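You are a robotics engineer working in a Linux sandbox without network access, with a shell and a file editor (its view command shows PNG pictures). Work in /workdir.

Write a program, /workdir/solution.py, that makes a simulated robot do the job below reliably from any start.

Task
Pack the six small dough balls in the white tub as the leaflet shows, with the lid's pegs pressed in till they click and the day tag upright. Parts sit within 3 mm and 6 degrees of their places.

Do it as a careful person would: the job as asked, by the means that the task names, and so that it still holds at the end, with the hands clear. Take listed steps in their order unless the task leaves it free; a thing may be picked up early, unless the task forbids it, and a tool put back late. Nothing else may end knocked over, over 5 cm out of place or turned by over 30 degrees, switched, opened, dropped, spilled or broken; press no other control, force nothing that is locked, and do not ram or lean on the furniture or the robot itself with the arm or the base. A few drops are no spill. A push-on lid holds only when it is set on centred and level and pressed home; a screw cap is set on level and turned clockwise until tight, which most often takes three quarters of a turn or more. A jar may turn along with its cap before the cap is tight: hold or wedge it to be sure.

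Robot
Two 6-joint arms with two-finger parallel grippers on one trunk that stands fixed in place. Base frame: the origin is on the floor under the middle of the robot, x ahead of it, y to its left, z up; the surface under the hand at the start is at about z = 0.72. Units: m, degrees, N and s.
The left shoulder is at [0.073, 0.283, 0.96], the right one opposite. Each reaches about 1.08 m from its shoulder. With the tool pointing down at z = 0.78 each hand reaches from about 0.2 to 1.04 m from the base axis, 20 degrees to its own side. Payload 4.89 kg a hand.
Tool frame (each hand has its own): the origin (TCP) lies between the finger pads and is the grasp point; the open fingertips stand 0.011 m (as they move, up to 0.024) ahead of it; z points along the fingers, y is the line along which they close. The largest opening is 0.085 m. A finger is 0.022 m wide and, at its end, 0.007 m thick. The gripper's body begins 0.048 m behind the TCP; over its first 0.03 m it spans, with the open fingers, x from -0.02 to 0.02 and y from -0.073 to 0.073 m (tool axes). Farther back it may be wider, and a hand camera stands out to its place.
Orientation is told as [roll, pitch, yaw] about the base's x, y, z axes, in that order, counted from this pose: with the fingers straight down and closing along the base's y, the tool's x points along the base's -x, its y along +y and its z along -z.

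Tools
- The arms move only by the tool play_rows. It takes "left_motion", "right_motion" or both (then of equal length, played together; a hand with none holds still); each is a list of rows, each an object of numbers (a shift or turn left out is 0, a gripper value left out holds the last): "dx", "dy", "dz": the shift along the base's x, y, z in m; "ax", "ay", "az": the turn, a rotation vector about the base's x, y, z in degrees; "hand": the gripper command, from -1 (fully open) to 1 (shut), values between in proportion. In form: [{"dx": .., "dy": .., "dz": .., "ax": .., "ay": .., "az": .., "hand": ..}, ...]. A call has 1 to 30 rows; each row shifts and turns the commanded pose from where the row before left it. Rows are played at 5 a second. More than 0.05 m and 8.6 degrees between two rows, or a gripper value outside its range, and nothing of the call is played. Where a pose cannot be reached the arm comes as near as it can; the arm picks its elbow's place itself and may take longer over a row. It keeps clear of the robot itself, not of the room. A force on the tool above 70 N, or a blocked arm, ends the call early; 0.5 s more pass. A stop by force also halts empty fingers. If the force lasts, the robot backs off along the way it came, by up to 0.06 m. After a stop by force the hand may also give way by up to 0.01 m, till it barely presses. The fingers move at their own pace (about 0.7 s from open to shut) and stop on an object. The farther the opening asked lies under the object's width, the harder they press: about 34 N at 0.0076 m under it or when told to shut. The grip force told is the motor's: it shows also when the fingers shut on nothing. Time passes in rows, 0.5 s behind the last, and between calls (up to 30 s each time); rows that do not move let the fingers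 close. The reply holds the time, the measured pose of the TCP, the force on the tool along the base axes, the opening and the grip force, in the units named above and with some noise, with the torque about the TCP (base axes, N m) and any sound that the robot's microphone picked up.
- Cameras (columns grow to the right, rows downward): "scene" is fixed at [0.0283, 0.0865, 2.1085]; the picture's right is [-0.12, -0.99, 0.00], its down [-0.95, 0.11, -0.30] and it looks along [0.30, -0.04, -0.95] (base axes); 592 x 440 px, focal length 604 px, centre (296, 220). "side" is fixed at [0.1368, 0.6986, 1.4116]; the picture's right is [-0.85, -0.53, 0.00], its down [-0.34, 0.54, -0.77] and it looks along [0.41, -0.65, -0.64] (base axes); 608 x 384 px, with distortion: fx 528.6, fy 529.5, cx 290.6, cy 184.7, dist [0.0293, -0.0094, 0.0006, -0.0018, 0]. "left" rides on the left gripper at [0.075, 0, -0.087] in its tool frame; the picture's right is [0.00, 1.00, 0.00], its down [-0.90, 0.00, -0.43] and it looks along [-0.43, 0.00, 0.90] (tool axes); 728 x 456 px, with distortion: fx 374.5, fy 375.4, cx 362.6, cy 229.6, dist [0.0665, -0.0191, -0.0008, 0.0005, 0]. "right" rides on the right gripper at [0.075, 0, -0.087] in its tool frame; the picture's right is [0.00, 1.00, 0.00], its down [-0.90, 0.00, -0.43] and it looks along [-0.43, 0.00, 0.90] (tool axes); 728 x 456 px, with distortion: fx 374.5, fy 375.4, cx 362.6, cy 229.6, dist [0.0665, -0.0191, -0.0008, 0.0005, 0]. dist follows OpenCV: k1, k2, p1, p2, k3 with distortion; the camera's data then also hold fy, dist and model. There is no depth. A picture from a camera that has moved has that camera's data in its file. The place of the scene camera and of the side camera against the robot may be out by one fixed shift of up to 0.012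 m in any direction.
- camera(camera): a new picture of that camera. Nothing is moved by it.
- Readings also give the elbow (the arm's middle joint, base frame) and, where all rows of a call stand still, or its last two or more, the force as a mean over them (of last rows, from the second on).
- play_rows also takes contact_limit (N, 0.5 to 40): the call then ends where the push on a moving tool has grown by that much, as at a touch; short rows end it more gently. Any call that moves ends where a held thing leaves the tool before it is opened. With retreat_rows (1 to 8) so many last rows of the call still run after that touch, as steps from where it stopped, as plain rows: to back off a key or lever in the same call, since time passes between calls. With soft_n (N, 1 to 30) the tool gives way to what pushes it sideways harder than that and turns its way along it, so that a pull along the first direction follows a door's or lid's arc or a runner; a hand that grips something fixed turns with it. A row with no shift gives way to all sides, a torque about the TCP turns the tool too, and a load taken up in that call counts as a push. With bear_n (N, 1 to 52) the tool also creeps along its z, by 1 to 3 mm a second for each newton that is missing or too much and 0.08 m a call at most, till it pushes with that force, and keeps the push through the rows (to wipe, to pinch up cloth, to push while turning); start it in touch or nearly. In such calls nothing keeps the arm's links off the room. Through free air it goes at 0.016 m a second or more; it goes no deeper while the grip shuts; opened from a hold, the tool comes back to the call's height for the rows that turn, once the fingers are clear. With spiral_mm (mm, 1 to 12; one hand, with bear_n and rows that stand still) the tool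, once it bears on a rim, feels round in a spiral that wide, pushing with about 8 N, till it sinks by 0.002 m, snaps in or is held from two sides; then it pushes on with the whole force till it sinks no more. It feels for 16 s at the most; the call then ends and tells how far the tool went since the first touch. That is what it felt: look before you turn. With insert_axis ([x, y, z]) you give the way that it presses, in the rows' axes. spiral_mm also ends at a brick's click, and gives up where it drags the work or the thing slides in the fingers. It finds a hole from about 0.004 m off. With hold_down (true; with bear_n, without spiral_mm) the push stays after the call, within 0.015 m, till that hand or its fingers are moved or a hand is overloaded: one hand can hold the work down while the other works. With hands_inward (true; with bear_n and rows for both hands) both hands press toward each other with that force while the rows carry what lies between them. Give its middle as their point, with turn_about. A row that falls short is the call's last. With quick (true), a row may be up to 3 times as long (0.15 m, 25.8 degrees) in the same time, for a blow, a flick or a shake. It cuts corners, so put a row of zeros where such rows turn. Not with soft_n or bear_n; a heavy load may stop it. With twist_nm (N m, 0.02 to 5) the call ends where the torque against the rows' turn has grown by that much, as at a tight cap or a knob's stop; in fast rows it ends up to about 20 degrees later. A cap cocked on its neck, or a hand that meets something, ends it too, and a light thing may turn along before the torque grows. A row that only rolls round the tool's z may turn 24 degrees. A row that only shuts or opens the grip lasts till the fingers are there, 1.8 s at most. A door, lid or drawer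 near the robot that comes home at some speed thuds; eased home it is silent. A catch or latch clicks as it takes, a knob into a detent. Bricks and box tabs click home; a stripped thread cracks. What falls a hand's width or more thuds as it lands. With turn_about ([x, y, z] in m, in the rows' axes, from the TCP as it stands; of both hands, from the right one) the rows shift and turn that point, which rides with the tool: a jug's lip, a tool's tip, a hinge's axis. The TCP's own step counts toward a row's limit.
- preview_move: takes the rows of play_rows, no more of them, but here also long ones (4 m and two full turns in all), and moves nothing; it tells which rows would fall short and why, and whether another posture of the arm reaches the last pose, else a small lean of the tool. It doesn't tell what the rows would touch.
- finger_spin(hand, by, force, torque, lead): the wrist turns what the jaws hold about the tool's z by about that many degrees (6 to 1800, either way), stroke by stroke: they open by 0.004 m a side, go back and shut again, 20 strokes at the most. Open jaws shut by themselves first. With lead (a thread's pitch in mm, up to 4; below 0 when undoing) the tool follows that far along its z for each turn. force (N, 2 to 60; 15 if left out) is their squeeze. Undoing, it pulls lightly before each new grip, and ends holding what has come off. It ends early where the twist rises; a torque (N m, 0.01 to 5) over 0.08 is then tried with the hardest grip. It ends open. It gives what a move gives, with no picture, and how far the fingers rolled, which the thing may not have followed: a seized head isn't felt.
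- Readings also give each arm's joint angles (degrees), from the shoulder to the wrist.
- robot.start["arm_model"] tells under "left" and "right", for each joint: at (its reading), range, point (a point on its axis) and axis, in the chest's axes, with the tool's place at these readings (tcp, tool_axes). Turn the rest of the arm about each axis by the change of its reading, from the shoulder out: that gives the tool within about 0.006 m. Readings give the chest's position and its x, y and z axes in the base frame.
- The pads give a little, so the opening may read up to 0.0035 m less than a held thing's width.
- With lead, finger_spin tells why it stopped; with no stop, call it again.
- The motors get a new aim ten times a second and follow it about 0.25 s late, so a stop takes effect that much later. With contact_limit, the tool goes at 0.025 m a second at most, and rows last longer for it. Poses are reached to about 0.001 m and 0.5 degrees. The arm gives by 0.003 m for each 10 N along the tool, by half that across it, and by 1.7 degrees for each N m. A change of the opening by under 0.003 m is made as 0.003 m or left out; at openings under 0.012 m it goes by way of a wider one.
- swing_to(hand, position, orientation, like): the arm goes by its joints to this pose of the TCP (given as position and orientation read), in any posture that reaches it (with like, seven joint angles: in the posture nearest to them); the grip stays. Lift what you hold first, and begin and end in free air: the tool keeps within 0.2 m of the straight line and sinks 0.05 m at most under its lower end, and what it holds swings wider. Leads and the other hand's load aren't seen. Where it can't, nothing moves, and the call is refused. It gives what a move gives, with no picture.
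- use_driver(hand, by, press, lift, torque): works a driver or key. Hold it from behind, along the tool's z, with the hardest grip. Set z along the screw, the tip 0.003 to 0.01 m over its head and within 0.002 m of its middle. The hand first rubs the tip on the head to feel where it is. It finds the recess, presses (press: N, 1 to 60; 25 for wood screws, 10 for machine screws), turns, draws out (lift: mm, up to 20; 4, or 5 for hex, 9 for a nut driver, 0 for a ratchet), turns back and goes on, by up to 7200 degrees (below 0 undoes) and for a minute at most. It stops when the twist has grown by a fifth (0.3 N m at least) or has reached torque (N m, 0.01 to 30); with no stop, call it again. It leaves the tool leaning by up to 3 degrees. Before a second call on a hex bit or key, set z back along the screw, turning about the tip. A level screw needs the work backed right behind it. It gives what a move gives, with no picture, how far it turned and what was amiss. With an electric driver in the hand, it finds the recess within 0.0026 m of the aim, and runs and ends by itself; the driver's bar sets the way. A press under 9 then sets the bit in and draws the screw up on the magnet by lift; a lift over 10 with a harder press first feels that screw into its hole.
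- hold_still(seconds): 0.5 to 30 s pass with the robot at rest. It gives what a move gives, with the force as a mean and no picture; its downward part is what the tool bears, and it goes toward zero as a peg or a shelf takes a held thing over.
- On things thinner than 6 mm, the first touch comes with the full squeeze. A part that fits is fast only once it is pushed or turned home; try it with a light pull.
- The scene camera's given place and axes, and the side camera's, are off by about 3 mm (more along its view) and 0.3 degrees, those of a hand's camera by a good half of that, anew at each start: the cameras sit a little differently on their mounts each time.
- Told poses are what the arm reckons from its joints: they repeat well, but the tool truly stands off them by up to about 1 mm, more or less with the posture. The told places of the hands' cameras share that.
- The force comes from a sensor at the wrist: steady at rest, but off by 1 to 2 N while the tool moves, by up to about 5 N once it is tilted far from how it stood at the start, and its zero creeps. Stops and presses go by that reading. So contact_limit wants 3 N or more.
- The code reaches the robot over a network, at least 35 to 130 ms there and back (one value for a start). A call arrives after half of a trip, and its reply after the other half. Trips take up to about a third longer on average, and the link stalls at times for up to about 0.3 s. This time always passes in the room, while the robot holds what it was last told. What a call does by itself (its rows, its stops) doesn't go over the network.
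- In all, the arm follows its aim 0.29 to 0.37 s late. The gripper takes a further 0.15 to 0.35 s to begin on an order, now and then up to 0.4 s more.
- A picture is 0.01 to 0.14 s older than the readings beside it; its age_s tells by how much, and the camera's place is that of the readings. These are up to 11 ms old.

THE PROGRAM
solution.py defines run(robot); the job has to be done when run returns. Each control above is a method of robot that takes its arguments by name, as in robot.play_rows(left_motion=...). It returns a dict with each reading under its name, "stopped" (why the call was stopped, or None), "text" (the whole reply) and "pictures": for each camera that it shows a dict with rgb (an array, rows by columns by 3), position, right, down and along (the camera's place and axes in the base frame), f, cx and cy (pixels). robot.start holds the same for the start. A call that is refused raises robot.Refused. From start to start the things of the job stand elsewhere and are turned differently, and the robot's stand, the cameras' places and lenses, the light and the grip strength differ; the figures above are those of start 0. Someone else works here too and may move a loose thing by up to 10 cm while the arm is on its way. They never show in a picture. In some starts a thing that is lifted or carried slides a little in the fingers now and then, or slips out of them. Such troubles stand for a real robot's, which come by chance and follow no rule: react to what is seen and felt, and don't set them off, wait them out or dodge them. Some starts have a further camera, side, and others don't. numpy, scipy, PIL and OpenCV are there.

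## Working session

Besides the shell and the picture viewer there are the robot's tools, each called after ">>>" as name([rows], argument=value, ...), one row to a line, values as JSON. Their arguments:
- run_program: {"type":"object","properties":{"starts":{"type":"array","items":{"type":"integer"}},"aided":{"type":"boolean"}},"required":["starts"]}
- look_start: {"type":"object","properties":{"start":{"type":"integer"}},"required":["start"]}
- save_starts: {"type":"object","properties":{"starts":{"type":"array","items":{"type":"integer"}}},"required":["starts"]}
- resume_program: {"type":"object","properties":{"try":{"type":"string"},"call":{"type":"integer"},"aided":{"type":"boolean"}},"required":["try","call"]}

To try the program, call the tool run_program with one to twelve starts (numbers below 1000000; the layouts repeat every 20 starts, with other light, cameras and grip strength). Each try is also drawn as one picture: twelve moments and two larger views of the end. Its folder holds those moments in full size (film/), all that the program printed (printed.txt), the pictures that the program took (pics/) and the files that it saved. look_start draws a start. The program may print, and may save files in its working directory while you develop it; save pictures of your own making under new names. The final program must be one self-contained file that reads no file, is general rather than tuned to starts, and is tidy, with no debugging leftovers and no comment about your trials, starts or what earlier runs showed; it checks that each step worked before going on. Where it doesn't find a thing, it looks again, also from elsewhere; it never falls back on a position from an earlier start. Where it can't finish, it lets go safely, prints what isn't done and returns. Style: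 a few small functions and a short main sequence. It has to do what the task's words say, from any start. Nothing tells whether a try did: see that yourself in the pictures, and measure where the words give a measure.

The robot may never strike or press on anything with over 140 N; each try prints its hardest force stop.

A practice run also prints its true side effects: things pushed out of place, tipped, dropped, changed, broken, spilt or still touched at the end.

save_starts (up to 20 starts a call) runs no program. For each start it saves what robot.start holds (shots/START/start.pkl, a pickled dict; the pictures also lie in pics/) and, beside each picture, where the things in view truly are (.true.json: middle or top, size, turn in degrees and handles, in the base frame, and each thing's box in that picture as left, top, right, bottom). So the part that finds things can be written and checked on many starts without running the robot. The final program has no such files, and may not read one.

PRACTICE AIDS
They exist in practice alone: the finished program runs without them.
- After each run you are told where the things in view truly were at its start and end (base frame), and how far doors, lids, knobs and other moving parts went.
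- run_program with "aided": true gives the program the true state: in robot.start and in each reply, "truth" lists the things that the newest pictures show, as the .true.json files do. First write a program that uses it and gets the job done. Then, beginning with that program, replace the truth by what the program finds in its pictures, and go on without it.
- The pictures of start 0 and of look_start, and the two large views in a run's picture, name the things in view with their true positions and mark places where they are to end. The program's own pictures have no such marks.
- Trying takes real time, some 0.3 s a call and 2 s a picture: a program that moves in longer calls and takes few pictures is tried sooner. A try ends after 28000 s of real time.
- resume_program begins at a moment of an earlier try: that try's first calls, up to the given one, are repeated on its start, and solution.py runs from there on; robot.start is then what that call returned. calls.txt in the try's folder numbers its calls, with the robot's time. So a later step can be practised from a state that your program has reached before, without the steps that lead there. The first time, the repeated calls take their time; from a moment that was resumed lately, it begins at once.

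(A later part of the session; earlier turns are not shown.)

>>> run_program(starts=[217,212,213,200,201,204,208,215], aided=true)

```text
start 217: the program ran to its end; ended at 1253 s after 812 calls; force stops 0; side effects: none; picture: runs/034_start217/film.png
truly, at the start (base frame, m): white dough tub middle [0.534, 0.04, 0.746], turned -89.0 degrees; long divider middle [0.373, 0.041, 0.743], turned -82.0 degrees; short divider middle [0.338, 0.036, 0.743], turned -82.0 degrees; short divider middle [0.302, 0.03, 0.743], turned -82.0 degrees; small dough ball middle [0.352, 0.421, 0.741], turned 66.0 degrees; small dough ball middle [0.32, 0.348, 0.741], turned 116.0 degrees; small dough ball middle [0.426, 0.389, 0.741], turned 166.0 degrees; small dough ball middle [0.394, 0.316, 0.741], turned -144.0 degrees; small dough ball middle [0.499, 0.357, 0.741], turned -94.0 degrees; small dough ball middle [0.467, 0.284, 0.741], turned -44.0 degrees; blue tub lid middle [0.495, -0.19, 0.736], turned 0.0 degrees; yellow day tag middle [0.307, -0.219, 0.748], turned -81.0 degrees; red locking peg middle [0.292, -0.123, 0.741], turned 99.0 degrees; red locking peg middle [0.298, -0.166, 0.741], turned 99.0 degrees; leaflet middle [0.787, 0.013, 0.841], turned -85.0 degrees; oiled steel tray middle [0.41, 0.353, 0.724], turned -114.0 degrees
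truly, at the end (base frame, m): white dough tub middle [0.528, 0.037, 0.746], turned -88.0 degrees; long divider middle [0.537, 0.038, 0.741], turned -88.0 degrees; short divider middle [0.538, 0.001, 0.741], turned -178.0 degrees; short divider middle [0.536, 0.074, 0.741], turned -178.0 degrees; small dough ball middle [0.498, 0.108, 0.741], turned 0.0 degrees; small dough ball middle [0.577, -0.033, 0.741], turned 60.0 degrees; small dough ball middle [0.5, 0.037, 0.741], turned 109.0 degrees; small dough ball middle [0.502, -0.035, 0.741], turned 174.0 degrees; small dough ball middle [0.572, 0.11, 0.741], turned -151.0 degrees; small dough ball middle [0.574, 0.038, 0.741], turned -87.0 degrees; blue tub lid middle [0.537, 0.037, 0.781], turned 92.0 degrees; yellow day tag middle [0.448, 0.034, 0.753], turned -88.0 degrees; red locking peg middle [0.533, 0.161, 0.775], turned 10.0 degrees; red locking peg middle [0.541, -0.087, 0.775], turned 9.0 degrees; brown takeaway box left side middle [0.417, -0.647, 0.721], turned to 0.0 degrees (shut 90.0, open 0.0); brown takeaway box left back ear middle [0.417, -0.539, 0.721], turned to 0.0 degrees (shut 90.0, open 0.0)
truly, parts that move: brown takeaway box left side turns from 90 (shut) to 0 (open) degrees: 0 at the start, 0 to 0 on the way, 0 at the end; brown takeaway box left back ear turns from 90 (shut) to 0 (open) degrees: 0 at the start, 0 to 0 on the way, 0 at the end; brown takeaway box lid flap turns from 90 (shut) to 0 (open) degrees: 0 at the start, 0 to 0 on the way, 0 at the end; brown takeaway box lid turns from 90 (shut) to 0 (open) degrees: 0 at the start, 0 to 0 on the way, 0 at the end; brown takeaway box left lid wing turns from 90 (shut) to 0 (open) degrees: 0 at the start, 0 to 0 on the way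, 0 at the end
dough ball: it is not between the fingers; looking again
dough ball: it is not between the fingers; looking again
peg: it is not between the fingers; looking again
peg: it is not between the fingers; looking again
The tub is packed.

start 212: the program ran to its end; ended at 1348 s after 828 calls; force stops 0; side effects: none; picture: runs/034_start212/film.png
truly, at the start (base frame, m): white dough tub middle [0.484, -0.004, 0.746], turned -94.0 degrees; long divider middle [0.355, -0.01, 0.743], turned -91.0 degrees; short divider middle [0.319, -0.009, 0.743], turned -91.0 degrees; short divider middle [0.283, -0.009, 0.743], turned -91.0 degrees; small dough ball middle [0.335, 0.311, 0.741], turned 106.0 degrees; small dough ball middle [0.357, 0.234, 0.741], turned 156.0 degrees; small dough ball middle [0.412, 0.332, 0.741], turned -154.0 degrees; small dough ball middle [0.434, 0.255, 0.741], turned -104.0 degrees; small dough ball middle [0.489, 0.354, 0.741], turned -54.0 degrees; small dough ball middle [0.511, 0.277, 0.741], turned -4.0 degrees; blue tub lid middle [0.445, -0.24, 0.736], turned 0.0 degrees; yellow day tag middle [0.26, -0.267, 0.748], turned -77.0 degrees; red locking peg middle [0.239, -0.173, 0.741], turned 103.0 degrees; red locking peg middle [0.248, -0.215, 0.741], turned 103.0 degrees; leaflet middle [0.741, -0.042, 0.841], turned -97.0 degrees; oiled steel tray middle [0.423, 0.294, 0.724], turned -74.0 degrees
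truly, at the end (base frame, m): white dough tub middle [0.481, -0.005, 0.746], turned -94.0 degrees; long divider middle [0.491, -0.006, 0.741], turned -94.0 degrees; short divider middle [0.488, -0.042, 0.741], turned 177.0 degrees; short divider middle [0.493, 0.031, 0.741], turned 176.0 degrees; small dough ball middle [0.528, -0.008, 0.741], turned 56.0 degrees; small dough ball middle [0.448, -0.075, 0.741], turned 118.0 degrees; small dough ball middle [0.453, -0.003, 0.741], turned -124.0 degrees; small dough ball middle [0.523, -0.081, 0.741], turned -154.0 degrees; small dough ball middle [0.458, 0.069, 0.741], turned -124.0 degrees; small dough ball middle [0.533, 0.063, 0.741], turned -53.0 degrees; blue tub lid middle [0.49, -0.005, 0.781], turned 86.0 degrees; yellow day tag middle [0.402, 0.0, 0.753], turned -94.0 degrees; red locking peg middle [0.482, -0.129, 0.775], turned 69.0 degrees; red locking peg middle [0.498, 0.118, 0.775], turned 169.0 degrees; brown takeaway box back wall middle [0.49, -0.588, 0.721], turned to -0.0 degrees (shut 90.0, open 0.0); brown takeaway box left back ear middle [0.367, -0.589, 0.721], turned to 0.0 degrees (shut 90.0, open 0.0)
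truly, parts that move: brown takeaway box back wall turns from 90 (shut) to 0 (open) degrees: -0 at the start, -0 to -0 on the way, -0 at the end; brown takeaway box left back ear turns from 90 (shut) to 0 (open) degrees: 0 at the start, 0 to 0 on the way, 0 at the end; brown takeaway box lid flap turns from 90 (shut) to 0 (open) degrees: 0 at the start, 0 to 0 on the way, 0 at the end; brown takeaway box lid turns from 90 (shut) to 0 (open) degrees: 0 at the start, 0 to 0 on the way, 0 at the end; brown takeaway box left lid wing turns from 90 (shut) to 0 (open) degrees: 0 at the start, 0 to 0 on the way, 0 at the end
short divider: it is not between the fingers; looking again
dough ball: it is not between the fingers; looking again
dough ball: it is not between the fingers; looking again
dough ball: it is not between the fingers; looking again
The tub is packed.

start 213: the program ran to its end; ended at 1050 s after 674 calls; force stops 0; side effects: none; picture: runs/034_start213/film.png
truly, at the start (base frame, m): white dough tub middle [0.471, -0.096, 0.746], turned -94.0 degrees; long divider middle [0.319, -0.072, 0.743], turned -77.0 degrees; short divider middle [0.284, -0.08, 0.743], turned -77.0 degrees; short divider middle [0.249, -0.088, 0.743], turned -77.0 degrees; small dough ball middle [0.348, 0.226, 0.741], turned 82.0 degrees; small dough ball middle [0.336, 0.146, 0.741], turned 132.0 degrees; small dough ball middle [0.427, 0.214, 0.741], turned -178.0 degrees; small dough ball middle [0.415, 0.135, 0.741], turned -128.0 degrees; small dough ball middle [0.506, 0.202, 0.741], turned -78.0 degrees; small dough ball middle [0.495, 0.123, 0.741], turned -28.0 degrees; blue tub lid middle [0.441, -0.341, 0.736], turned -2.0 degrees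; yellow day tag middle [0.263, -0.35, 0.748], turned -87.0 degrees; red locking peg middle [0.257, -0.253, 0.741], turned 93.0 degrees; red locking peg middle [0.26, -0.296, 0.741], turned 93.0 degrees; leaflet middle [0.728, -0.147, 0.841], turned -90.0 degrees; brown takeaway box lid flap middle [0.49, -0.487, 0.721], turned to 0.0 degrees (shut 90.0, open 0.0)
truly, at the end (base frame, m): white dough tub middle [0.469, -0.097, 0.746], turned -94.0 degrees; long divider middle [0.479, -0.098, 0.741], turned -94.0 degrees; short divider middle [0.476, -0.134, 0.741], turned 176.0 degrees; short divider middle [0.481, -0.062, 0.741], turned 176.0 degrees; small dough ball middle [0.443, -0.096, 0.741], turned 48.0 degrees; small dough ball middle [0.51, -0.173, 0.741], turned 113.0 degrees; small dough ball middle [0.515, -0.101, 0.741], turned 146.0 degrees; small dough ball middle [0.437, -0.167, 0.741], turned -148.0 degrees; small dough ball middle [0.521, -0.03, 0.741], turned -112.0 degrees; small dough ball middle [0.448, -0.023, 0.741], turned -66.0 degrees; blue tub lid middle [0.479, -0.097, 0.781], turned 86.0 degrees; yellow day tag middle [0.39, -0.091, 0.753], turned -94.0 degrees; red locking peg middle [0.488, 0.026, 0.776], turned 74.0 degrees; red locking peg middle [0.469, -0.221, 0.775], turned 90.0 degrees; brown takeaway box left lid wing middle [0.378, -0.582, 0.721], turned to 0.0 degrees (shut 90.0, open 0.0); brown takeaway box lid middle [0.49, -0.585, 0.721], turned to 0.0 degrees (shut 90.0, open 0.0)
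truly, parts that move: brown takeaway box lid flap turns from 90 (shut) to 0 (open) degrees: 0 at the start, 0 to 0 on the way, 0 at the end; brown takeaway box left lid wing turns from 90 (shut) to 0 (open) degrees: 0 at the start, 0 to 0 on the way, 0 at the end; brown takeaway box lid turns from 90 (shut) to 0 (open) degrees: 0 at the start, 0 to 0 on the way, 0 at the end
dough ball: it is not between the fingers; looking again
dough ball: it is not between the fingers; looking again
The tub is packed.

start 200: the program ran to its end; ended at 1094 s after 691 calls; force stops 0; side effects: none; picture: runs/034_start200/film.png
truly, at the start (base frame, m): white dough tub middle [0.534, -0.037, 0.746], turned -93.0 degrees; long divider middle [0.393, -0.035, 0.743], turned -91.0 degrees; short divider middle [0.357, -0.034, 0.743], turned -91.0 degrees; short divider middle [0.321, -0.034, 0.743], turned -91.0 degrees; small dough ball middle [0.374, 0.264, 0.741], turned 86.0 degrees; small dough ball middle [0.369, 0.184, 0.741], turned 136.0 degrees; small dough ball middle [0.454, 0.258, 0.741], turned -174.0 degrees; small dough ball middle [0.449, 0.178, 0.741], turned -124.0 degrees; small dough ball middle [0.534, 0.253, 0.741], turned -74.0 degrees; small dough ball middle [0.528, 0.173, 0.741], turned -24.0 degrees; blue tub lid middle [0.48, -0.286, 0.736], turned -2.0 degrees; yellow day tag middle [0.286, -0.299, 0.748], turned -86.0 degrees; red locking peg middle [0.279, -0.202, 0.741], turned 94.0 degrees; red locking peg middle [0.282, -0.245, 0.741], turned 94.0 degrees; oiled steel tray middle [0.451, 0.218, 0.724], turned -94.0 degrees; leaflet middle [0.783, -0.092, 0.841], turned -87.0 degrees
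truly, at the end (base frame, m): white dough tub middle [0.533, -0.039, 0.746], turned -93.0 degrees; long divider middle [0.542, -0.039, 0.741], turned -93.0 degrees; short divider middle [0.544, -0.003, 0.741], turned 177.0 degrees; short divider middle [0.54, -0.075, 0.741], turned 177.0 degrees; small dough ball middle [0.509, 0.035, 0.741], turned 53.0 degrees; small dough ball middle [0.575, -0.113, 0.741], turned 103.0 degrees; small dough ball middle [0.505, -0.037, 0.741], turned 138.0 degrees; small dough ball middle [0.501, -0.109, 0.741], turned -157.0 degrees; small dough ball middle [0.583, 0.031, 0.741], turned -123.0 degrees; small dough ball middle [0.58, -0.041, 0.741], turned -58.0 degrees; blue tub lid middle [0.542, -0.04, 0.781], turned 87.0 degrees; yellow day tag middle [0.453, -0.035, 0.753], turned -93.0 degrees; red locking peg middle [0.549, 0.085, 0.775], turned 76.0 degrees; red locking peg middle [0.535, -0.163, 0.775], turned 90.0 degrees; brown takeaway box left back ear middle [0.417, -0.639, 0.721], turned to 0.0 degrees (shut 90.0, open 0.0); brown takeaway box left lid wing middle [0.428, -0.532, 0.721], turned to 0.0 degrees (shut 90.0, open 0.0)
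truly, parts that move: brown takeaway box left back ear turns from 90 (shut) to 0 (open) degrees: 0 at the start, 0 to 0 on the way, 0 at the end; brown takeaway box left lid wing turns from 90 (shut) to 0 (open) degrees: 0 at the start, 0 to 0 on the way, 0 at the end; brown takeaway box lid flap turns from 90 (shut) to 0 (open) degrees: 0 at the start, 0 to 0 on the way, 0 at the end
dough ball: it is not where it was; looking again
peg: it is not between the fingers; looking again
The tub is packed.

start 201: the program ran to its end; ended at 1186 s after 761 calls; force stops 0; side effects: none; picture: runs/034_start201/film.png
truly, at the start (base frame, m): white dough tub middle [0.668, -0.076, 0.746], turned -96.0 degrees; long divider middle [0.512, -0.093, 0.743], turned -81.0 degrees; short divider middle [0.476, -0.099, 0.743], turned -81.0 degrees; short divider middle [0.44, -0.104, 0.743], turned -81.0 degrees; small dough ball middle [0.504, 0.255, 0.741], turned 79.0 degrees; small dough ball middle [0.489, 0.176, 0.741], turned 129.0 degrees; small dough ball middle [0.583, 0.24, 0.741], turned 179.0 degrees; small dough ball middle [0.568, 0.161, 0.741], turned -131.0 degrees; small dough ball middle [0.661, 0.225, 0.741], turned -81.0 degrees; small dough ball middle [0.646, 0.146, 0.741], turned -31.0 degrees; blue tub lid middle [0.638, -0.32, 0.736], turned 1.0 degrees; yellow day tag middle [0.456, -0.37, 0.748], turned -89.0 degrees; red locking peg middle [0.455, -0.273, 0.741], turned 91.0 degrees; red locking peg middle [0.456, -0.316, 0.741], turned 91.0 degrees; peg holder middle [0.456, -0.328, 0.729], turned -89.0 degrees; divider rack middle [0.476, -0.099, 0.729], turned -81.0 degrees
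truly, at the end (base frame, m): white dough tub middle [0.664, -0.078, 0.746], turned -96.0 degrees; long divider middle [0.673, -0.079, 0.741], turned -96.0 degrees; short divider middle [0.669, -0.115, 0.741], turned 174.0 degrees; short divider middle [0.677, -0.043, 0.741], turned 174.0 degrees; small dough ball middle [0.643, -0.003, 0.741], turned 27.0 degrees; small dough ball middle [0.717, -0.012, 0.741], turned 93.0 degrees; small dough ball middle [0.628, -0.147, 0.741], turned 128.0 degrees; small dough ball middle [0.635, -0.075, 0.741], turned -165.0 degrees; small dough ball middle [0.702, -0.155, 0.741], turned -131.0 degrees; small dough ball middle [0.709, -0.083, 0.741], turned -66.0 degrees; blue tub lid middle [0.673, -0.078, 0.781], turned 84.0 degrees; yellow day tag middle [0.584, -0.069, 0.753], turned -96.0 degrees; red locking peg middle [0.66, -0.202, 0.775], turned 92.0 degrees; red locking peg middle [0.686, 0.044, 0.775], turned 86.0 degrees; brown takeaway box left lid wing middle [0.578, -0.582, 0.721], turned to 0.0 degrees (shut 90.0, open 0.0); brown takeaway box left back ear middle [0.567, -0.689, 0.721], turned to 0.0 degrees (shut 90.0, open 0.0)
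truly, parts that move: brown takeaway box left lid wing turns from 90 (shut) to 0 (open) degrees: 0 at the start, 0 to 0 on the way, 0 at the end; brown takeaway box left back ear turns from 90 (shut) to 0 (open) degrees: 0 at the start, 0 to 0 on the way, 0 at the end; brown takeaway box lid flap turns from 90 (shut) to 0 (open) degrees: 0 at the start, 0 to 0 on the way, 0 at the end
short divider: it is not between the fingers; looking again
dough ball: it is not between the fingers; looking again
dough ball: the left arm was stopped on its way; looking again
peg: it is not between the fingers; looking again
peg: it is not between the fingers; looking again
The tub is packed.

start 204: the program ran to its end; ended at 1058 s after 585 calls; force stops 0; side effects: none; picture: runs/034_start204/film.png
truly, at the start (base frame, m): white dough tub middle [0.439, 0.0, 0.746], turned -89.0 degrees; long divider middle [0.314, -0.042, 0.743], turned -90.0 degrees; short divider middle [0.279, -0.041, 0.743], turned -90.0 degrees; short divider middle [0.243, -0.041, 0.743], turned -90.0 degrees; small dough ball middle [0.301, 0.323, 0.741], turned 86.0 degrees; small dough ball middle [0.295, 0.243, 0.741], turned 136.0 degrees; small dough ball middle [0.38, 0.317, 0.741], turned -174.0 degrees; small dough ball middle [0.375, 0.238, 0.741], turned -124.0 degrees; small dough ball middle [0.46, 0.312, 0.741], turned -74.0 degrees; small dough ball middle [0.455, 0.232, 0.741], turned -24.0 degrees; blue tub lid middle [0.478, -0.243, 0.736], turned 0.0 degrees; yellow day tag middle [0.278, -0.28, 0.748], turned -84.0 degrees; red locking peg middle [0.267, -0.183, 0.741], turned 96.0 degrees; red locking peg middle [0.272, -0.226, 0.741], turned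 96.0 degrees; leaflet middle [0.688, 0.107, 0.841], turned -84.0 degrees; oiled steel tray middle [0.378, 0.278, 0.724], turned -94.0 degrees
truly, at the end (base frame, m): white dough tub middle [0.437, -0.001, 0.746], turned -88.0 degrees; long divider middle [0.446, -0.001, 0.741], turned -88.0 degrees; short divider middle [0.447, -0.038, 0.741], turned -178.0 degrees; short divider middle [0.445, 0.035, 0.741], turned -179.0 degrees; small dough ball middle [0.411, -0.074, 0.744], turned 83.0 degrees; small dough ball middle [0.295, 0.243, 0.741], turned 136.0 degrees; small dough ball middle [0.485, -0.072, 0.741], turned 144.0 degrees; small dough ball middle [0.375, 0.238, 0.741], turned -124.0 degrees; small dough ball middle [0.46, 0.312, 0.741], turned -74.0 degrees; small dough ball middle [0.455, 0.232, 0.741], turned -24.0 degrees; blue tub lid middle [0.478, -0.243, 0.736], turned 0.0 degrees; yellow day tag middle [0.278, -0.28, 0.748], turned -84.0 degrees; red locking peg middle [0.267, -0.183, 0.741], turned 96.0 degrees; red locking peg middle [0.272, -0.226, 0.741], turned 96.0 degrees; brown takeaway box back wall middle [0.49, -0.588, 0.721], turned to -0.0 degrees (shut 90.0, open 0.0); brown takeaway box left back ear middle [0.367, -0.589, 0.721], turned to 0.0 degrees (shut 90.0, open 0.0)
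truly, parts that move: brown takeaway box back wall turns from 90 (shut) to 0 (open) degrees: -0 at the start, -0 to -0 on the way, -0 at the end; brown takeaway box left back ear turns from 90 (shut) to 0 (open) degrees: 0 at the start, 0 to 0 on the way, 0 at the end
dough ball: it is not between the fingers; looking again
Stopped: the dough ball doesn't get to its place. Not in place: dough ball, dough ball, dough ball, dough ball, dough ball, lid, peg, peg, day tag

start 208: the program ran to its end; ended at 1251 s after 788 calls; force stops 0; side effects: none; picture: runs/034_start208/film.png
truly, at the start (base frame, m): white dough tub middle [0.581, -0.065, 0.746], turned -95.0 degrees; long divider middle [0.426, -0.056, 0.743], turned -107.0 degrees; short divider middle [0.392, -0.045, 0.743], turned -107.0 degrees; short divider middle [0.358, -0.035, 0.743], turned -107.0 degrees; small dough ball middle [0.407, 0.255, 0.741], turned 79.0 degrees; small dough ball middle [0.392, 0.177, 0.741], turned 129.0 degrees; small dough ball middle [0.486, 0.24, 0.741], turned 179.0 degrees; small dough ball middle [0.471, 0.162, 0.741], turned -131.0 degrees; small dough ball middle [0.564, 0.225, 0.741], turned -81.0 degrees; small dough ball middle [0.549, 0.147, 0.741], turned -31.0 degrees; blue tub lid middle [0.543, -0.324, 0.736], turned -10.0 degrees; yellow day tag middle [0.359, -0.348, 0.748], turned -84.0 degrees; red locking peg middle [0.349, -0.251, 0.741], turned 96.0 degrees; red locking peg middle [0.353, -0.294, 0.741], turned 96.0 degrees; oiled steel tray middle [0.478, 0.201, 0.724], turned -101.0 degrees; leaflet middle [0.831, -0.165, 0.841], turned -91.0 degrees
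truly, at the end (base frame, m): white dough tub middle [0.573, -0.069, 0.746], turned -92.0 degrees; long divider middle [0.583, -0.069, 0.741], turned -92.0 degrees; short divider middle [0.581, -0.105, 0.741], turned 178.0 degrees; short divider middle [0.584, -0.033, 0.741], turned 178.0 degrees; small dough ball middle [0.548, 0.005, 0.741], turned 28.0 degrees; small dough ball middle [0.543, -0.14, 0.741], turned 97.0 degrees; small dough ball middle [0.62, -0.071, 0.741], turned 132.0 degrees; small dough ball middle [0.617, -0.143, 0.741], turned -161.0 degrees; small dough ball middle [0.622, 0.001, 0.741], turned -128.0 degrees; small dough ball middle [0.546, -0.068, 0.741], turned -61.0 degrees; blue tub lid middle [0.582, -0.068, 0.781], turned 88.0 degrees; yellow day tag middle [0.493, -0.067, 0.753], turned -92.0 degrees; red locking peg middle [0.586, 0.055, 0.775], turned -2.0 degrees; red locking peg middle [0.579, -0.193, 0.775], turned 98.0 degrees; brown takeaway box left lid wing middle [0.478, -0.582, 0.721], turned to 0.0 degrees (shut 90.0, open 0.0); brown takeaway box left back ear middle [0.467, -0.689, 0.721], turned to 0.0 degrees (shut 90.0, open 0.0)
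truly, parts that move: brown takeaway box left lid wing turns from 90 (shut) to 0 (open) degrees: 0 at the start, 0 to 0 on the way, 0 at the end; brown takeaway box left back ear turns from 90 (shut) to 0 (open) degrees: 0 at the start, 0 to 0 on the way, 0 at the end; brown takeaway box lid flap turns from 90 (shut) to 0 (open) degrees: 0 at the start, 0 to 0 on the way, 0 at the end
dough ball: it is not between the fingers; looking again
dough ball: it is not between the fingers; looking again
dough ball: it is not between the fingers; looking again
peg: it is not between the fingers; looking again
peg: it is not between the fingers; looking again
The tub is packed.

start 215: the program ran to its end; ended at 1160 s after 741 calls; force stops 0; side effects: none; picture: runs/034_start215/film.png
truly, at the start (base frame, m): white dough tub middle [0.521, 0.04, 0.746], turned -91.0 degrees; long divider middle [0.39, 0.051, 0.743], turned -98.0 degrees; short divider middle [0.354, 0.056, 0.743], turned -98.0 degrees; short divider middle [0.318, 0.061, 0.743], turned -98.0 degrees; small dough ball middle [0.37, 0.355, 0.741], turned 93.0 degrees; small dough ball middle [0.375, 0.275, 0.741], turned 143.0 degrees; small dough ball middle [0.45, 0.36, 0.741], turned -167.0 degrees; small dough ball middle [0.455, 0.28, 0.741], turned -117.0 degrees; small dough ball middle [0.53, 0.365, 0.741], turned -67.0 degrees; small dough ball middle [0.534, 0.285, 0.741], turned -17.0 degrees; blue tub lid middle [0.481, -0.205, 0.736], turned -6.0 degrees; yellow day tag middle [0.279, -0.259, 0.748], turned -98.0 degrees; red locking peg middle [0.292, -0.162, 0.741], turned 82.0 degrees; red locking peg middle [0.286, -0.205, 0.741], turned 82.0 degrees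; leaflet middle [0.748, 0.115, 0.841], turned -90.0 degrees; brown takeaway box lid flap middle [0.54, -0.387, 0.721], turned to 0.0 degrees (shut 90.0, open 0.0)
truly, at the end (base frame, m): white dough tub middle [0.518, 0.038, 0.746], turned -91.0 degrees; long divider middle [0.528, 0.038, 0.741], turned -91.0 degrees; short divider middle [0.527, 0.002, 0.741], turned 179.0 degrees; short divider middle [0.528, 0.074, 0.741], turned 179.0 degrees; small dough ball middle [0.493, 0.111, 0.741], turned 29.0 degrees; small dough ball middle [0.564, -0.035, 0.741], turned 97.0 degrees; small dough ball middle [0.566, 0.109, 0.741], turned 132.0 degrees; small dough ball middle [0.565, 0.037, 0.741], turned -134.0 degrees; small dough ball middle [0.491, 0.039, 0.741], turned -127.0 degrees; small dough ball middle [0.489, -0.033, 0.741], turned -62.0 degrees; blue tub lid middle [0.528, 0.038, 0.781], turned 89.0 degrees; yellow day tag middle [0.439, 0.039, 0.753], turned -92.0 degrees; red locking peg middle [0.525, -0.086, 0.775], turned 51.0 degrees; red locking peg middle [0.53, 0.162, 0.775], turned -117.0 degrees; brown takeaway box left back ear middle [0.417, -0.589, 0.721], turned to 0.0 degrees (shut 90.0, open 0.0); brown takeaway box left side middle [0.417, -0.697, 0.721], turned to 0.0 degrees (shut 90.0, open 0.0)
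truly, parts that move: brown takeaway box lid flap turns from 90 (shut) to 0 (open) degrees: 0 at the start, 0 to 0 on the way, 0 at the end; brown takeaway box left back ear turns from 90 (shut) to 0 (open) degrees: 0 at the start, 0 to 0 on the way, 0 at the end; brown takeaway box back wall turns from 90 (shut) to 0 (open) degrees: -0 at the start, -0 to -0 on the way, -0 at the end; brown takeaway box left lid wing turns from 90 (shut) to 0 (open) degrees: 0 at the start, 0 to 0 on the way, 0 at the end; brown takeaway box left side turns from 90 (shut) to 0 (open) degrees: 0 at the start, 0 to 0 on the way, 0 at the end
dough ball: it is not between the fingers; looking again
dough ball: it is not between the fingers; looking again
peg: it is not between the fingers; looking again
The tub is packed.
```

```bash
cd /workdir; cat lg2.sh; ./lg2.sh 034_start204 "PRACTICE DROP" 70 200
```

```text
#!/bin/bash
# ./lg2.sh RUN FROM_PATTERN [head] [width]
grep -v "ranked\|  tub \|no reach\|weight\|fallen:\|force on the tool changed\|calibrated\|SURVEY" /workdir/runs/$1/log.txt | sed -n "/$2/,\$p" | sed 's/true-seen/ts/; s/it is not between the fingers/not held/; s/the held thing left the tool; the comman/SLIP/; s/it sank and bears again, or is held fro/sank/' | uniq | head -${3:-60} | cut -c1-${4:-140}
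PRACTICE DROP dough ball | since grasp 8.7 s 411 mm
FAILED not held [393 -7 825 -33 1 0] 386.2 | since grasp 8.7 s 411 mm
  inspect dough ball [283.4 117.9 728.2 -101.3 -2 33.4] FREE 0.99 | ts [ 1.7 -0.3 -2.3] tilt 144
  options left 72 3[0 0 33 45 0 0] 3[0 0 33 45 0 0]
  last look [0.9 0.7 0 0 0 0] 0.83 1.0 | ts [ 0.5 -0.1 -2.3] tilt 144
    felt [275.9 119.2 758.1 -44.9 0.1 0.4] [ 0.4 -0.9  0.5] [-0.9 -0.5 -0.1]
  gripped 45 45.7 3.2 [-1.3 -0.7  0.5]
    felt [411.5 -74.6 762.8 -43.3 0.1 -0.1] [-0.1 -0.1  5.8] [ 0.2  0.1 -0.3]
    depth [-0.1 -0.1  5.3] False
  inspect dough ball [401.5 -71.7 759.1 -103.5 1.4 -146.5] FREE 0.99 | ts [ 0.3 -0.5 -0.9] tilt 144
  SITS? [-0.2  0.1  3.9] 146.5
    felt [410.9 -73.6 761.9 -43.2 0.1 -0.2] [0.4 0.1 1.5] [0.  0.2 0.6]
    coax 0.2 2.8 [-0.1  0.4  2. ]
    felt [409.8 -74 760.2 46.9 -0.2 0.1] [-0.7 -0.3  0.1] [-0.6 -0.5  0.3]
    coax 0.1 1.3 [-0.8  0.   1.1]
  inspect dough ball [401.7 -71.5 759.2 -86.3 -10.2 -148.2] FREE 0.99 | ts [ 1.2 -0.5 -1. ] tilt 144
  SITS? [-0.2  0.1  4. ] 146.7
    felt [410.5 -73 762.3 46.4 0 -0.1] [-0.   0.4  1.8] [-0.5 -0.1  0. ]
    coax 0.3 1.8 [ 0.2 -0.4  0.4]
    felt [410.1 -74 761.3 -43.3 -0.1 0.1] [-0.4 -0.6  1. ] [-0.4  0.3 -0.7]
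    coax 0.1 2.1 [-0.6  0.5  1.2]
  inspect dough ball [418.2 -75.4 732 -89.6 -8.3 31.2] FREE 0.98 | ts [ 1.6 -0.6 -2.4] tilt 144
  SITS? [-0.3 -1.2  5.4] 32.1
    felt [410.5 -73.4 761.1 46.7 -0.1 0.2] [ 0.1  0.  -0.5] [-0.8 -0.6 -0.6]
    coax 0.8 2.1 [-0.1 -0.1  0.5]
    felt [410.5 -73.4 761.8 -43.2 0 0.2] [0.1 0.  0.5] [-0.4  0.4 -0.2]
    coax 0.7 3.5 [-1.1  0.8  3.2]
  inspect dough ball [418.3 -74.3 731.4 10 -27.8 -9.8] FREE 0.98 | ts [ 1.9 -1.2 -2.2] tilt 144
  SITS? [-0.9 -0.4  5.2] 29.3
    felt [410.1 -74.2 761.3 46.5 -0.1 -0.1] [-0.2 -0.7  0.1] [-0.4  0.3 -0.2]
    coax 0.6 1.8 [-0.3 -0.1  0.4]
    felt [410.7 -73.7 761.4 -43.5 -0.4 0.1] [ 0.4 -0.2  0.8] [-0.7  0.1 -0.1]
    coax 0.3 2.5 [-0.2  0.5  1.7]
  inspect dough ball [418.9 -75.4 732.1 -89.5 -8.7 30.9] FREE 0.98 | ts [ 1.8 -0.7 -2.5] tilt 144
  SITS? [-0.4 -0.4  5.5] 32.0
    felt [409.4 -73.2 761.4 46.6 0.1 -0.1] [-0.9  0.4  0.8] [-0.6  0.1 -0.7]
    ! left row 3 (left hand): SLIP [] [410.2 -73.3 761.6 46.6 0.1 0.1] [-1.  -0.1 -0.4] 46.4
    coax 0.3 0.6 [-0.9 -0.2 -0.2]
    felt [410.1 -73.5 761.4 -43.7 -0.1 0] [-0.2  0.1  1. ] [-0.6 -0.2  0.2]
    coax 0.2 2.7 [-1.1  0.4  2.5]
  inspect dough ball [418.4 -75.3 732.1 86.9 6.2 -31.1] FREE 0.98 | ts [ 1.3 -0.8 -2.6] tilt 144
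  SITS? [-0.4 -0.8  5.6] 31.6
    felt [410.5 -73.6 760.8 46.6 -0.3 0.2] [ 0.  -0.1 -0.6] [-0.6  0.2  0. ]
    coax 0.7 1.9 [-0.2  0.7  0.4]
    felt [411 -73.9 761.8 -43.2 0.1 0] [ 0.5 -0.4  1.2] [-0.6  0.1 -0.2]
    coax 0.3 2.9 [0.8 0.1 2.9]
  inspect dough ball [401.3 -71.4 759.2 72.2 -3.9 146.8] FREE 0.99 | ts [ 0.5 -0.6 -1. ] tilt 144
  SITS? [-0.1 -0.   4. ] 146.6
    felt [410.5 -73.5 759.9 46.6 0 0.3] [ 0.  -0.1 -0.2] [-0.1  0.7 -0.5]
    coax 0.0 1.3 [ 0.   0.5 -0.4]
    felt [410.4 -73.7 760.2 -43.4 -0.1 0] [-0.1 -0.3  0.1] [-1.   0.3 -0.2]
    coax 0.0 2.2 [-0.8  0.6  2.4]
  inspect dough ball [419 -75.5 732.3 -90.2 -8.5 32.2] FREE 0.98 | ts [ 2.1 -0.7 -2.5] tilt 144
  SITS? [-0.3 -0.7  5.5] 33.2
    felt [409.9 -73.5 761.5 46.9 0.3 0] [-0.6 -0.   0.4] [-0.8  0.3  0.1]
    coax 0.5 1.5 [-0.4  0.   0.3]
    felt [410.5 -73 761.9 -43.3 0 -0.2] [0.  0.5 1.4] [-0.5 -0.1 -0.2]
    coax 0.3 2.5 [-0.6  0.   1.7]
  inspect dough ball [418.9 -74.7 732.7 90.7 8.6 -32.7] FREE 0.97 | ts [ 1.3 -0.4 -2.8] tilt 144
  SITS? [-1.  -1.   5.8] 33.7
    felt [410.1 -74 763 46.8 -0.1 0] [-0.5 -0.6  0.6] [-0.4  0.2 -0.4]
    coax 1.2 1.2 [ 0.4 -0.4  0.4]
    felt [410.9 -73.7 760.6 -43.7 -0.2 0.4] [ 0.3 -0.3  0.4] [-1.3  0.1 -0.2]
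    coax 0.1 3.2 [-1.7  0.5  2.6]
  inspect dough ball [419.2 -75.3 732 90.3 8.3 -31.8] FREE 0.98 | ts [ 1.8 -0.7 -2.3] tilt 144
  SITS? [-0.3 -0.3  5.3] 32.7
    felt [410.6 -74 761.5 46.4 -0.1 0.3] [-0.  -0.3  0.3] [-1.3 -0.8  0.2]
    ! left row 3 (left hand): SLIP [] [410.4 -74 760.9 46.4 -0.1 0.3] [-0.2 -0.5  0.4] 55.4
    coax 0.6 0.5 [-0.3 -0.5  0.6]
    felt [411 -73.8 760.3 -43.1 -0.2 0] [ 0.4 -0.1  0.3] [-0.5  0.  -0.3]
```

```bash
cd /workdir && ./lg2.sh 034_start201 "PRACTICE DROP dough" 50 220; ls runs/034_start204/pics | tail -5
```

```text
PRACTICE DROP dough ball | since grasp 5.9 s 69 mm
FAILED not held [567 161 826 -15 0 0] 548.0 | since grasp 5.9 s 69 mm
  inspect dough ball [567.7 160.5 724 0 0 0] level 0.98 | ts [0.3 0.5 0. ] tilt 0
  options left 72 2[0 0 33 45 0 0] 3[0 0 33 45 0 0]
  last look [0.3 -0.2 0 0 0 0] 0.97 1.0 | ts [0.  0.8 0. ] tilt 0
    felt [568 159.8 756.2 -15.1 0 0.4] [ 0.  -0.4 -0.1] [-0.1  0.6 -1.3]
  gripped 45 46.4 3.6 [-0.4  0.5  1.7]
    felt [635.3 -74.3 757.1 -51.7 -0.1 -0.1] [-0.2  0.1  0.6] [0.3 0.1 2. ]
    depth [-0.2  0.1  0.1] False
  inspect dough ball [635.1 -74.7 724 -96.5 0 0] level 0.82 | ts [-0.1  0.7  0. ] tilt 0
  SITS? [ 0.3 -0.9  0. ] 0.0
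STEP dough ball 630.1
  inspect dough ball [489.3 175.7 724 0 0 0] level 0.99 | ts [-0.3  0.3  0. ] tilt 0
  options left 72 3[0 0 33 45 0 0] 4[0 0 33 45 0 0]
  last look [-0.2 0.3 0 0 0 0] 0.94 1.0 | ts [-0.2 -0.   0. ] tilt 0
    felt [489.7 176.5 757.1 -15 0.2 0.1] [0.5 0.5 0.8] [ 0.4  0.6 -0.1]
  gripped 45 46.4 2.0 [ 0.1  0.3 -0.8]
    ! left row 1 (left hand): SLIP [] [489.5 176.4 761.4 -15 0.2 0.1] [ 0.2 -0.1 -1.2] 46.4
FAILED the left arm was stopped on its way [490 176 761 -15 0 0] 657.4 | since grasp 0.6 s 5 mm
  inspect dough ball [490 175.3 724 0 0 0] level 0.95 | ts [0.  0.7 0. ] tilt 0
  options left 72 3[0 0 33 45 0 0] 4[0 0 33 45 0 0]
  last look [-0.4 0.2 0 0 0 0] 0.88 1.0 | ts [0.3 0.4 0. ] tilt 0
    felt [490.2 175.2 756.6 -15.1 -0.1 0.3] [ 0.5 -0.4  0.3] [ 0.1  0.7 -0.6]
  gripped 45 46.0 3.4 [-0.1  0.6  1.5]
    felt [717.7 -11.8 757.4 -51.4 -0.2 0.1] [-0.1 -0.2  0.8] [-0.3  0.3  2. ]
    depth [-0.1 -0.2  0.3] False
  inspect dough ball [717.2 -11.6 724 -96.5 0 0] level 0.88 | ts [-0.2  0.6  0. ] tilt 0
  SITS? [ 0.4 -0.2  0. ] 0.0
STEP dough ball 747.2
  inspect dough ball [504.1 254.7 724 0 0 0] level 0.98 | ts [-0.1  0.3  0. ] tilt 0
  options left 72 3[0 0 33 45 0 0] 4[0 0 33 45 0 0]
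  last look [0.8 -0.1 0 0 0 0] 0.89 1.0 | ts [-0.9  0.4  0. ] tilt 0
    felt [505 255.7 757 0.1 -0.4 -0.1] [0.1 1.1 0.7] [-0.2  0.7 -0.6]
  gripped 45 46.0 3.7 [-0.6  0.4  1.4]
    felt [644.1 -2.7 757.8 -51.6 0.1 -0.2] [0.2 0.4 0.5] [-0.6 -0.3 -0.1]
    depth [0.2 0.4 0. ] False
  inspect dough ball [643.3 -2.8 724 -96.5 0 0] level 0.93 | ts [-0.3  0.8  0. ] tilt 0
  SITS? [-0.2 -0.7  0. ] 0.0
  inspect dough ball [701.7 -155.3 724 -96.4 0 0] level 0.89 | ts [0.3 0.3 0. ] tilt 0
  SITS? [1.  0.3 0. ] 0.0
  inspect dough ball [627.8 -146.2 724 -96.4 0 0] level 0.96 | ts [0.2 0.2 0. ] tilt 0
  SITS? [ 0.  -0.1  0. ] 0.0
  inspect dough ball [708.9 -83.1 724 -96.4 0 0] level 0.82 | ts [0.1 0.1 0. ] tilt 0
  SITS? [ 0.2 -0.7  0. ] 0.0
  inspect dough ball [635.1 -74.8 724 -96.4 0 0] level 0.83 | ts [-0.1  0.8  0. ] tilt 0
  SITS? [ 0.4 -0.9  0. ] 0.0
  inspect dough ball [717.3 -11.6 724 -96.4 0 0] level 0.87 | ts [-0.3  0.6  0. ] tilt 0
  SITS? [ 0.4 -0.2  0. ] 0.0
  inspect dough ball [643.5 -2.7 724 -96.4 0 0] level 0.95 | ts [-0.5  0.7  0. ] tilt 0
  SITS? [-0.4 -0.6  0. ] 0.0
615_left.png
632_left.json
632_left.png
634_left.json
634_left.png
```

```bash
cd /workdir && for f in runs/0*/log.txt; do awk -v f=$f '/FAILED/{fl=1} fl&&/inspect dough ball/{print f, $0; fl=0} /STEP/{fl=0}' $f; done | sed 's/true-seen//; s/runs\///; s/\/log.txt//' | cut -c1-130
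```

```text
011_start9   inspect dough ball [399.4 -78.5 727.3 0 0 0] FREE 3.5 [0.23, 0.26] |  [-0.4  2.5  3.7] tilt 120
019_start5   inspect dough ball [467.8 173.4 724 0 0 0] level 2.4 [0.98 0.98] |  [ 0.2 -0.4  0. ] tilt 0
021_start13   inspect dough ball [426.1 213.4 724 0.2 0 0] level 3.9 [0.8  0.75] |  [ 0.9 -0.4  0. ] tilt 0
021_start13   inspect dough ball [358.5 172.3 757.4 55.8 6.5 177.6] FREE 65.7 [0.02 0.65] |  [ 1.  -0.3  0.5] tilt 0
021_start6   inspect dough ball [572.1 186.6 724 0 0 0] level 3.1 [0.95 0.75] |  [-0.1  0.4  0. ] tilt 0
021_start6   inspect dough ball [651.2 147.7 726.7 0.1 -5.3 -5.8] FREE 6.2 [0.62 0.94] |  [0.4 0.6 0.4] tilt 11
021_start9   inspect dough ball [461.4 211.1 724 0 0 0] level 2.9 [0.5 0.5] |  [-0.4 -0.1  0. ] tilt 0
022_start15   inspect dough ball [471.8 176.9 721.8 -0.2 -5.9 5] FREE 6.0 [0.65 0.93] |  [-0.1  0.6 -1.6] tilt 180
022_start15   inspect dough ball [564.9 100.7 726.2 0 -2 -0.5] FREE 3.2 [0.71 0.92] |  [-0.3  0.2 -2.2] tilt 180
022_start15   inspect dough ball [547.7 198.2 719.4 -0.2 -6.6 4.6] FREE 8.7 [0.29 0.98] |  [0.2 1.1 0.8] tilt 0
022_start15   inspect dough ball [456.4 305.8 724 0 0 0] level 2.3 [0.97 0.95] |  [-0.4  0.2  0. ] tilt 0
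022_start15   inspect dough ball [464.9 267.3 724 0 0 0] level 2.3 [0.93 0.98] |  [0.1 0.7 0. ] tilt 0
022_start16   inspect dough ball [565.4 58.3 731.4 0.3 -4.1 -21.9] FREE 16.3 [0.36 0.98] |  [-0.2  0.3 -0.1] tilt 32
022_start16   inspect dough ball [636.7 153.3 720.1 0 -1.6 -2] FREE 5.6 [0.3 0.9] |  [-0.3  0.1 -0.1] tilt 0
022_start17   inspect dough ball [520.6 114.3 731.3 -0.5 -24.7 3.4] FREE 17.2 [0.45 0.93] |  [ 1.5  0.6 -2.7] tilt 144
022_start18   inspect dough ball [663.4 69.8 725 -0.4 -9.7 9.5] FREE 6.7 [0.65 1.  ] |  [ 0.4 -0.1 -0.5] tilt 16
022_start18   inspect dough ball [676 105.6 724 0 0 0] level 2.3 [0.98 0.99] |  [-0.  -0.6  0. ] tilt 0
022_start18   inspect dough ball [607.6 76.2 720.1 0 -4.9 -0.1] FREE 6.6 [0.56 0.97] |  [ 0.9 -0.2 -0. ] tilt 0
022_start3   inspect dough ball [516.7 261.6 719.4 74.7 -28.1 9.7] FREE 8.7 [0.41 0.41] |  [-2.4 -1.2  6.8] tilt 0
022_start3   inspect dough ball [524.5 92.9 724 0 0 0] level 11.7 [0.15 0.17] |  [2.5 1.1 6. ] tilt 125
022_start3   inspect dough ball [597 233.2 759.8 -35 13.1 176.5] FREE 10.7 [0.47 0.43] |  [ 0.7  2.5 -2.3] tilt 0
022_start3   inspect dough ball [516.7 96.2 738.6 62.4 12.3 47.2] FREE 2.3 [0.72 0.69] |  [-1.9  1.4 -2.9] tilt 125
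022_start3   inspect dough ball [529.1 93.9 728.8 0.5 9.5 7.5] FREE 9.9 [0.42 0.63] |  [ 1.   0.3 -1.4] tilt 144
022_start3   inspect dough ball [539.9 202.5 727.2 -1 -6.7 20.6] FREE 12.2 [0.48 0.87] |  [ 0.   0.4 -0. ] tilt 29
022_start3   inspect dough ball [539.4 202.1 726.8 -0.7 -6.3 18.6] FREE 11.1 [0.46 0.83] |  [0.4 0.3 0.2] tilt 28
024_start15   inspect dough ball [579.6 -37.9 759.8 11.6 25.6 166.1] FREE 1.0 |  [ 0.6  0.3 -0.9] tilt 144
024_start15   inspect dough ball [558.4 -44.6 761.5 6.7 -1 -175.3] FREE 0.98 |  [ 0.5  1.2 -3.5] tilt 180
024_start15   inspect dough ball [563.6 -35.2 759.2 -82.5 0 180] FREE 0.94 |  [ 0.4  0.2 -1.2] tilt 180
024_start15   inspect dough ball [564.7 -37.6 759 -76.5 0 180] FREE 0.95 |  [ 0.3  0.6 -1. ] tilt 180
024_start15   inspect dough ball [531.8 -43.6 749.1 -94 3 -90] FREE 0.79 |  [ 1.3  0.8 -1.1] tilt 107
024_start15   inspect dough ball [547.3 -36 747.8 -87.7 23.8 -90] FREE 0.8 |  [-0.3  0.3 -0.8] tilt 107
024_start15   inspect dough ball [582.6 -35.9 748 88.8 6.7 -90] FREE 0.79 |  [-0.6  0.6 -1. ] tilt 107
024_start15   inspect dough ball [581.5 -36.7 748.2 89.5 10.7 -90] FREE 0.76 |  [-0.5  0.6 -1.2] tilt 107
024_start17   inspect dough ball [466.5 284 724 0 0 0] level 0.96 |  [ 0.5 -0.   0. ] tilt 0
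024_start17   inspect dough ball [498.6 357.3 724 0 0 0] level 0.91 |  [ 0.4 -0.3  0. ] tilt 0
024_start17   inspect dough ball [496 41.3 761.3 0.4 0 180] FREE 0.97 |  [ 0.  -0.3 -3.3] tilt 180
024_start17   inspect dough ball [490.6 242.6 762.2 0 -5 -180] FREE 1.0 |  [-0.1  0.4 -0.3] tilt 0
024_start17   inspect dough ball [495.8 237.6 762.4 -16.5 -4 -178.9] FREE 0.99 |  [ 1.   0.4 -0.5] tilt 0
024_start17   inspect dough ball [497 237.6 760.7 -16.3 0 180] FREE 0.98 |  [0.  0.4 1.3] tilt 0
024_start17   inspect dough ball [497.8 238.9 760.8 8.4 0 180] FREE 0.98 |  [0.2 0.1 1.2] tilt 0
024_start17   inspect dough ball [499.7 246.3 761.6 87.3 8.6 180] FREE 1.0 |  [ 0.4  0.2 -0.8] tilt 13
024_start17   inspect dough ball [504.1 36.6 759 -15.9 -2.4 -176.5] FREE 0.91 |  [-0.   0.6 -1. ] tilt 180
024_start17   inspect dough ball [440.4 225.8 720.7 75.9 0 0] FREE 0.99 |  [ 0.6  0.2 -0.7] tilt 0
024_start17   inspect dough ball [439.6 225.2 720.7 -60 0 0] level 0.98 |  [ 0.4 -0.2 -0.7] tilt 0
024_start17   inspect dough ball [437.8 226.2 720.7 -60 0 0] level 0.97 |  [ 0.2 -0.2 -0.7] tilt 0
024_start17   inspect dough ball [437.9 226.2 720.7 -60 0 0] level 0.97 |  [ 0.1 -0.2 -0.7] tilt 0
024_start17   inspect dough ball [440 226.3 720.7 -60 0 0] level 0.98 |  [-0.  -0.3 -0.7] tilt 0
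024_start17   inspect dough ball [439.3 226.6 720.7 -60 0 0] level 0.96 |  [ 0.7 -0.6 -0.7] tilt 0
024_start17   inspect dough ball [438.9 227.3 720.7 -60 0 0] level 0.99 |  [ 0.1 -0.3 -0.7] tilt 0
024_start17   inspect dough ball [440.1 226.6 717.4 20 0 0] FREE 0.93 |  [-0.1  0.4  2.6] tilt 0
024_start17   inspect dough ball [453.5 321.5 724 0 0 0] level 0.93 |  [0.5 0.5 0. ] tilt 0
024_start17   inspect dough ball [477.9 58.2 794 -81.2 -34.2 -137.5] FREE 0.89 |  [ 0.6 -0.  -0.7] tilt 60
024_start17   inspect dough ball [487.7 64.6 789.6 62 22.8 140.9] FREE 0.81 |  [-0.7 -0.1 -0.5] tilt 128
024_start17   inspect dough ball [494.4 65.5 794.7 -67.5 -11.9 171.8] FREE 0.91 |  [0.5 0.6 0.7] tilt 21
024_start17   inspect dough ball [496.4 62.9 792.7 68.5 6.9 -176.9] FREE 0.97 |  [-0.8 -0.3 -0.9] tilt 167
024_start18   inspect dough ball [778.5 87.1 720.4 -1.8 -6 0.3] FREE 1.0 |  [ 0.2 -0.  -0.3] tilt 180
024_start18   inspect dough ball [606.1 124.2 761 0 -0.4 171.7] FREE 1.0 |  [ 0.8  0.3 -0.2] tilt 14
024_start18   inspect dough ball [776.5 87 721 75.6 0 0] FREE 1.0 |  [ 0.5 -0.  -1. ] tilt 180
024_start18   inspect dough ball [529.4 203.8 724 0 0 0] level 0.9 |  [0.6 0.2 0. ] tilt 0
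024_start18   inspect dough ball [606.3 124.4 759.1 19.3 2.9 172.8] FREE 0.99 |  [0.8 0.8 1.8] tilt 13
024_start18   inspect dough ball [776.2 87.1 724 0 0 0] level 0.89 |  [ 0.8 -0.1 -4. ] tilt 180
024_start18   inspect dough ball [776.4 87.3 724 0 0 0] level 0.95 |  [ 0.6 -0.3 -4. ] tilt 180
024_start3   inspect dough ball [537 89.3 760.5 -0.1 -5.1 -177.5] FREE 0.97 |  [ 0.5 -0.1 -2.6] tilt 180
025_start41   inspect dough ball [630.4 205.2 724 0 0 0] level 0.94 |  [-0.4 -0.2  0. ] tilt 0
025_start48   inspect dough ball [564 225.4 757.1 -85.3 0 -180] FREE 0.97 |  [ 0.  -0.4  0.9] tilt 0
025_start48   inspect dough ball [564.1 221.6 724 0 0 0] level 0.9 |  [-0.1 -0.6  0. ] tilt 0
025_start49   inspect dough ball [368.1 126.6 724 0 0 0] level 0.97 |  [-0.1  0.4  0. ] tilt 0
025_start50   inspect dough ball [487.2 243.3 724 0 0 0] level 0.63 |  [-0.2 -0.3  0. ] tilt 0
025_start50   inspect dough ball [412.3 151.4 720.6 69.6 0 0] FREE 0.86 |  [ 0.7  0.6 -0.6] tilt 0
025_start50   inspect dough ball [409.5 156.1 720.4 0.2 0 0] FREE 0.91 |  [ 0.5 -0.1 -0.4] tilt 0
025_start50   inspect dough ball [409.7 160.4 752.7 84.1 0 180] FREE 0.84 |  [ 0.3 -0.4  1.3] tilt 0
025_start50   inspect dough ball [409.5 163.9 720.5 0.2 0 0] FREE 0.89 |  [ 0.5  0.1 -0.5] tilt 0
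025_start50   inspect dough ball [409.6 169.7 720.3 0.3 0 0] FREE 0.77 |  [ 0.4 -0.7 -0.3] tilt 0
025_start50   inspect dough ball [408.9 173.7 752.8 42.2 0 180] FREE 0.81 |  [0.1 0.3 1.2] tilt 0
025_start50   inspect dough ball [408.8 178.1 752.9 72.3 0 180] FREE 0.79 |  [ 1.2 -0.1  1.1] tilt 0
025_start51   inspect dough ball [797.5 251 725.3 -1.1 0 0] FREE 0.5 |  [-90.5 -23.   -1.3] tilt 0
025_start51   inspect dough ball [707 227.7 724 0 0 0] level 0.98 |  [-0.   0.3  0. ] tilt 0
025_start53   inspect dough ball [360.7 164 724 0 0 0] level 0.91 |  [ 0.3 -0.   0. ] tilt 0
025_start53   inspect dough ball [347.7 226.5 724 0 0 0] level 0.97 |  [0.3 0.5 0. ] tilt 0
028_start100   inspect dough ball [366.9 186.8 758.2 2.6 1 168.7] FREE 0.74 |  [ 1.2  0.6 -0.6] tilt 0
034_start200   inspect dough ball [534.7 253.1 756.2 73.3 0 180] FREE 0.96 |  [-0.7 -0.1  1.8] tilt 0
034_start201   inspect dough ball [567.7 160.5 724 0 0 0] level 0.98 |  [0.3 0.5 0. ] tilt 0
034_start201   inspect dough ball [490 175.3 724 0 0 0] level 0.95 |  [0.  0.7 0. ] tilt 0
034_start204   inspect dough ball [283.4 117.9 728.2 -101.3 -2 33.4] FREE 0.99 |  [ 1.7 -0.3 -2.3] tilt 144
034_start208   inspect dough ball [470.5 160.4 724 0 0 0] level 0.9 |  [ 0.5 -0.4  0. ] tilt 0
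034_start208   inspect dough ball [549.5 147.4 724 0 0 0] level 0.82 |  [-0.5 -0.4  0. ] tilt 0
034_start208   inspect dough ball [408.6 264.7 724 0 0 0] level 0.87 |  [ 0.4 -0.7  0. ] tilt 0
034_start212   inspect dough ball [357 233 724 0 0 0] level 0.94 |  [-0. -0.  0.] tilt 0
034_start212   inspect dough ball [334.8 309.7 724 0 0 0] level 0.95 |  [0.2 0.3 0. ] tilt 0
034_start212   inspect dough ball [451.5 144 755 18.6 -2.5 176.6] FREE 0.97 |  [ 0.4  0.7 -1. ] tilt 180
034_start213   inspect dough ball [426.8 212.6 724 0 0 0] level 0.95 |  [0.2 0.4 0. ] tilt 0
034_start213   inspect dough ball [494.5 123.4 724 0 0 0] level 0.93 |  [-0.5  0.6  0. ] tilt 0
034_start215   inspect dough ball [498.1 202.4 720 74.8 -2.3 -6.4] FREE 0.99 |  [-0.1  0.8  0.1] tilt 0
034_start215   inspect dough ball [370.5 354.8 724 0 0 0] level 0.91 |  [-0.5  0.2  0. ] tilt 0
034_start217   inspect dough ball [467.3 284.1 724 0 0 0] level 0.95 |  [-0.3 -0.1  0. ] tilt 0
034_start217   inspect dough ball [373.1 396.5 724 0 0 0] level 0.61 |  [-0.1 -0.5  0. ] tilt 0
```

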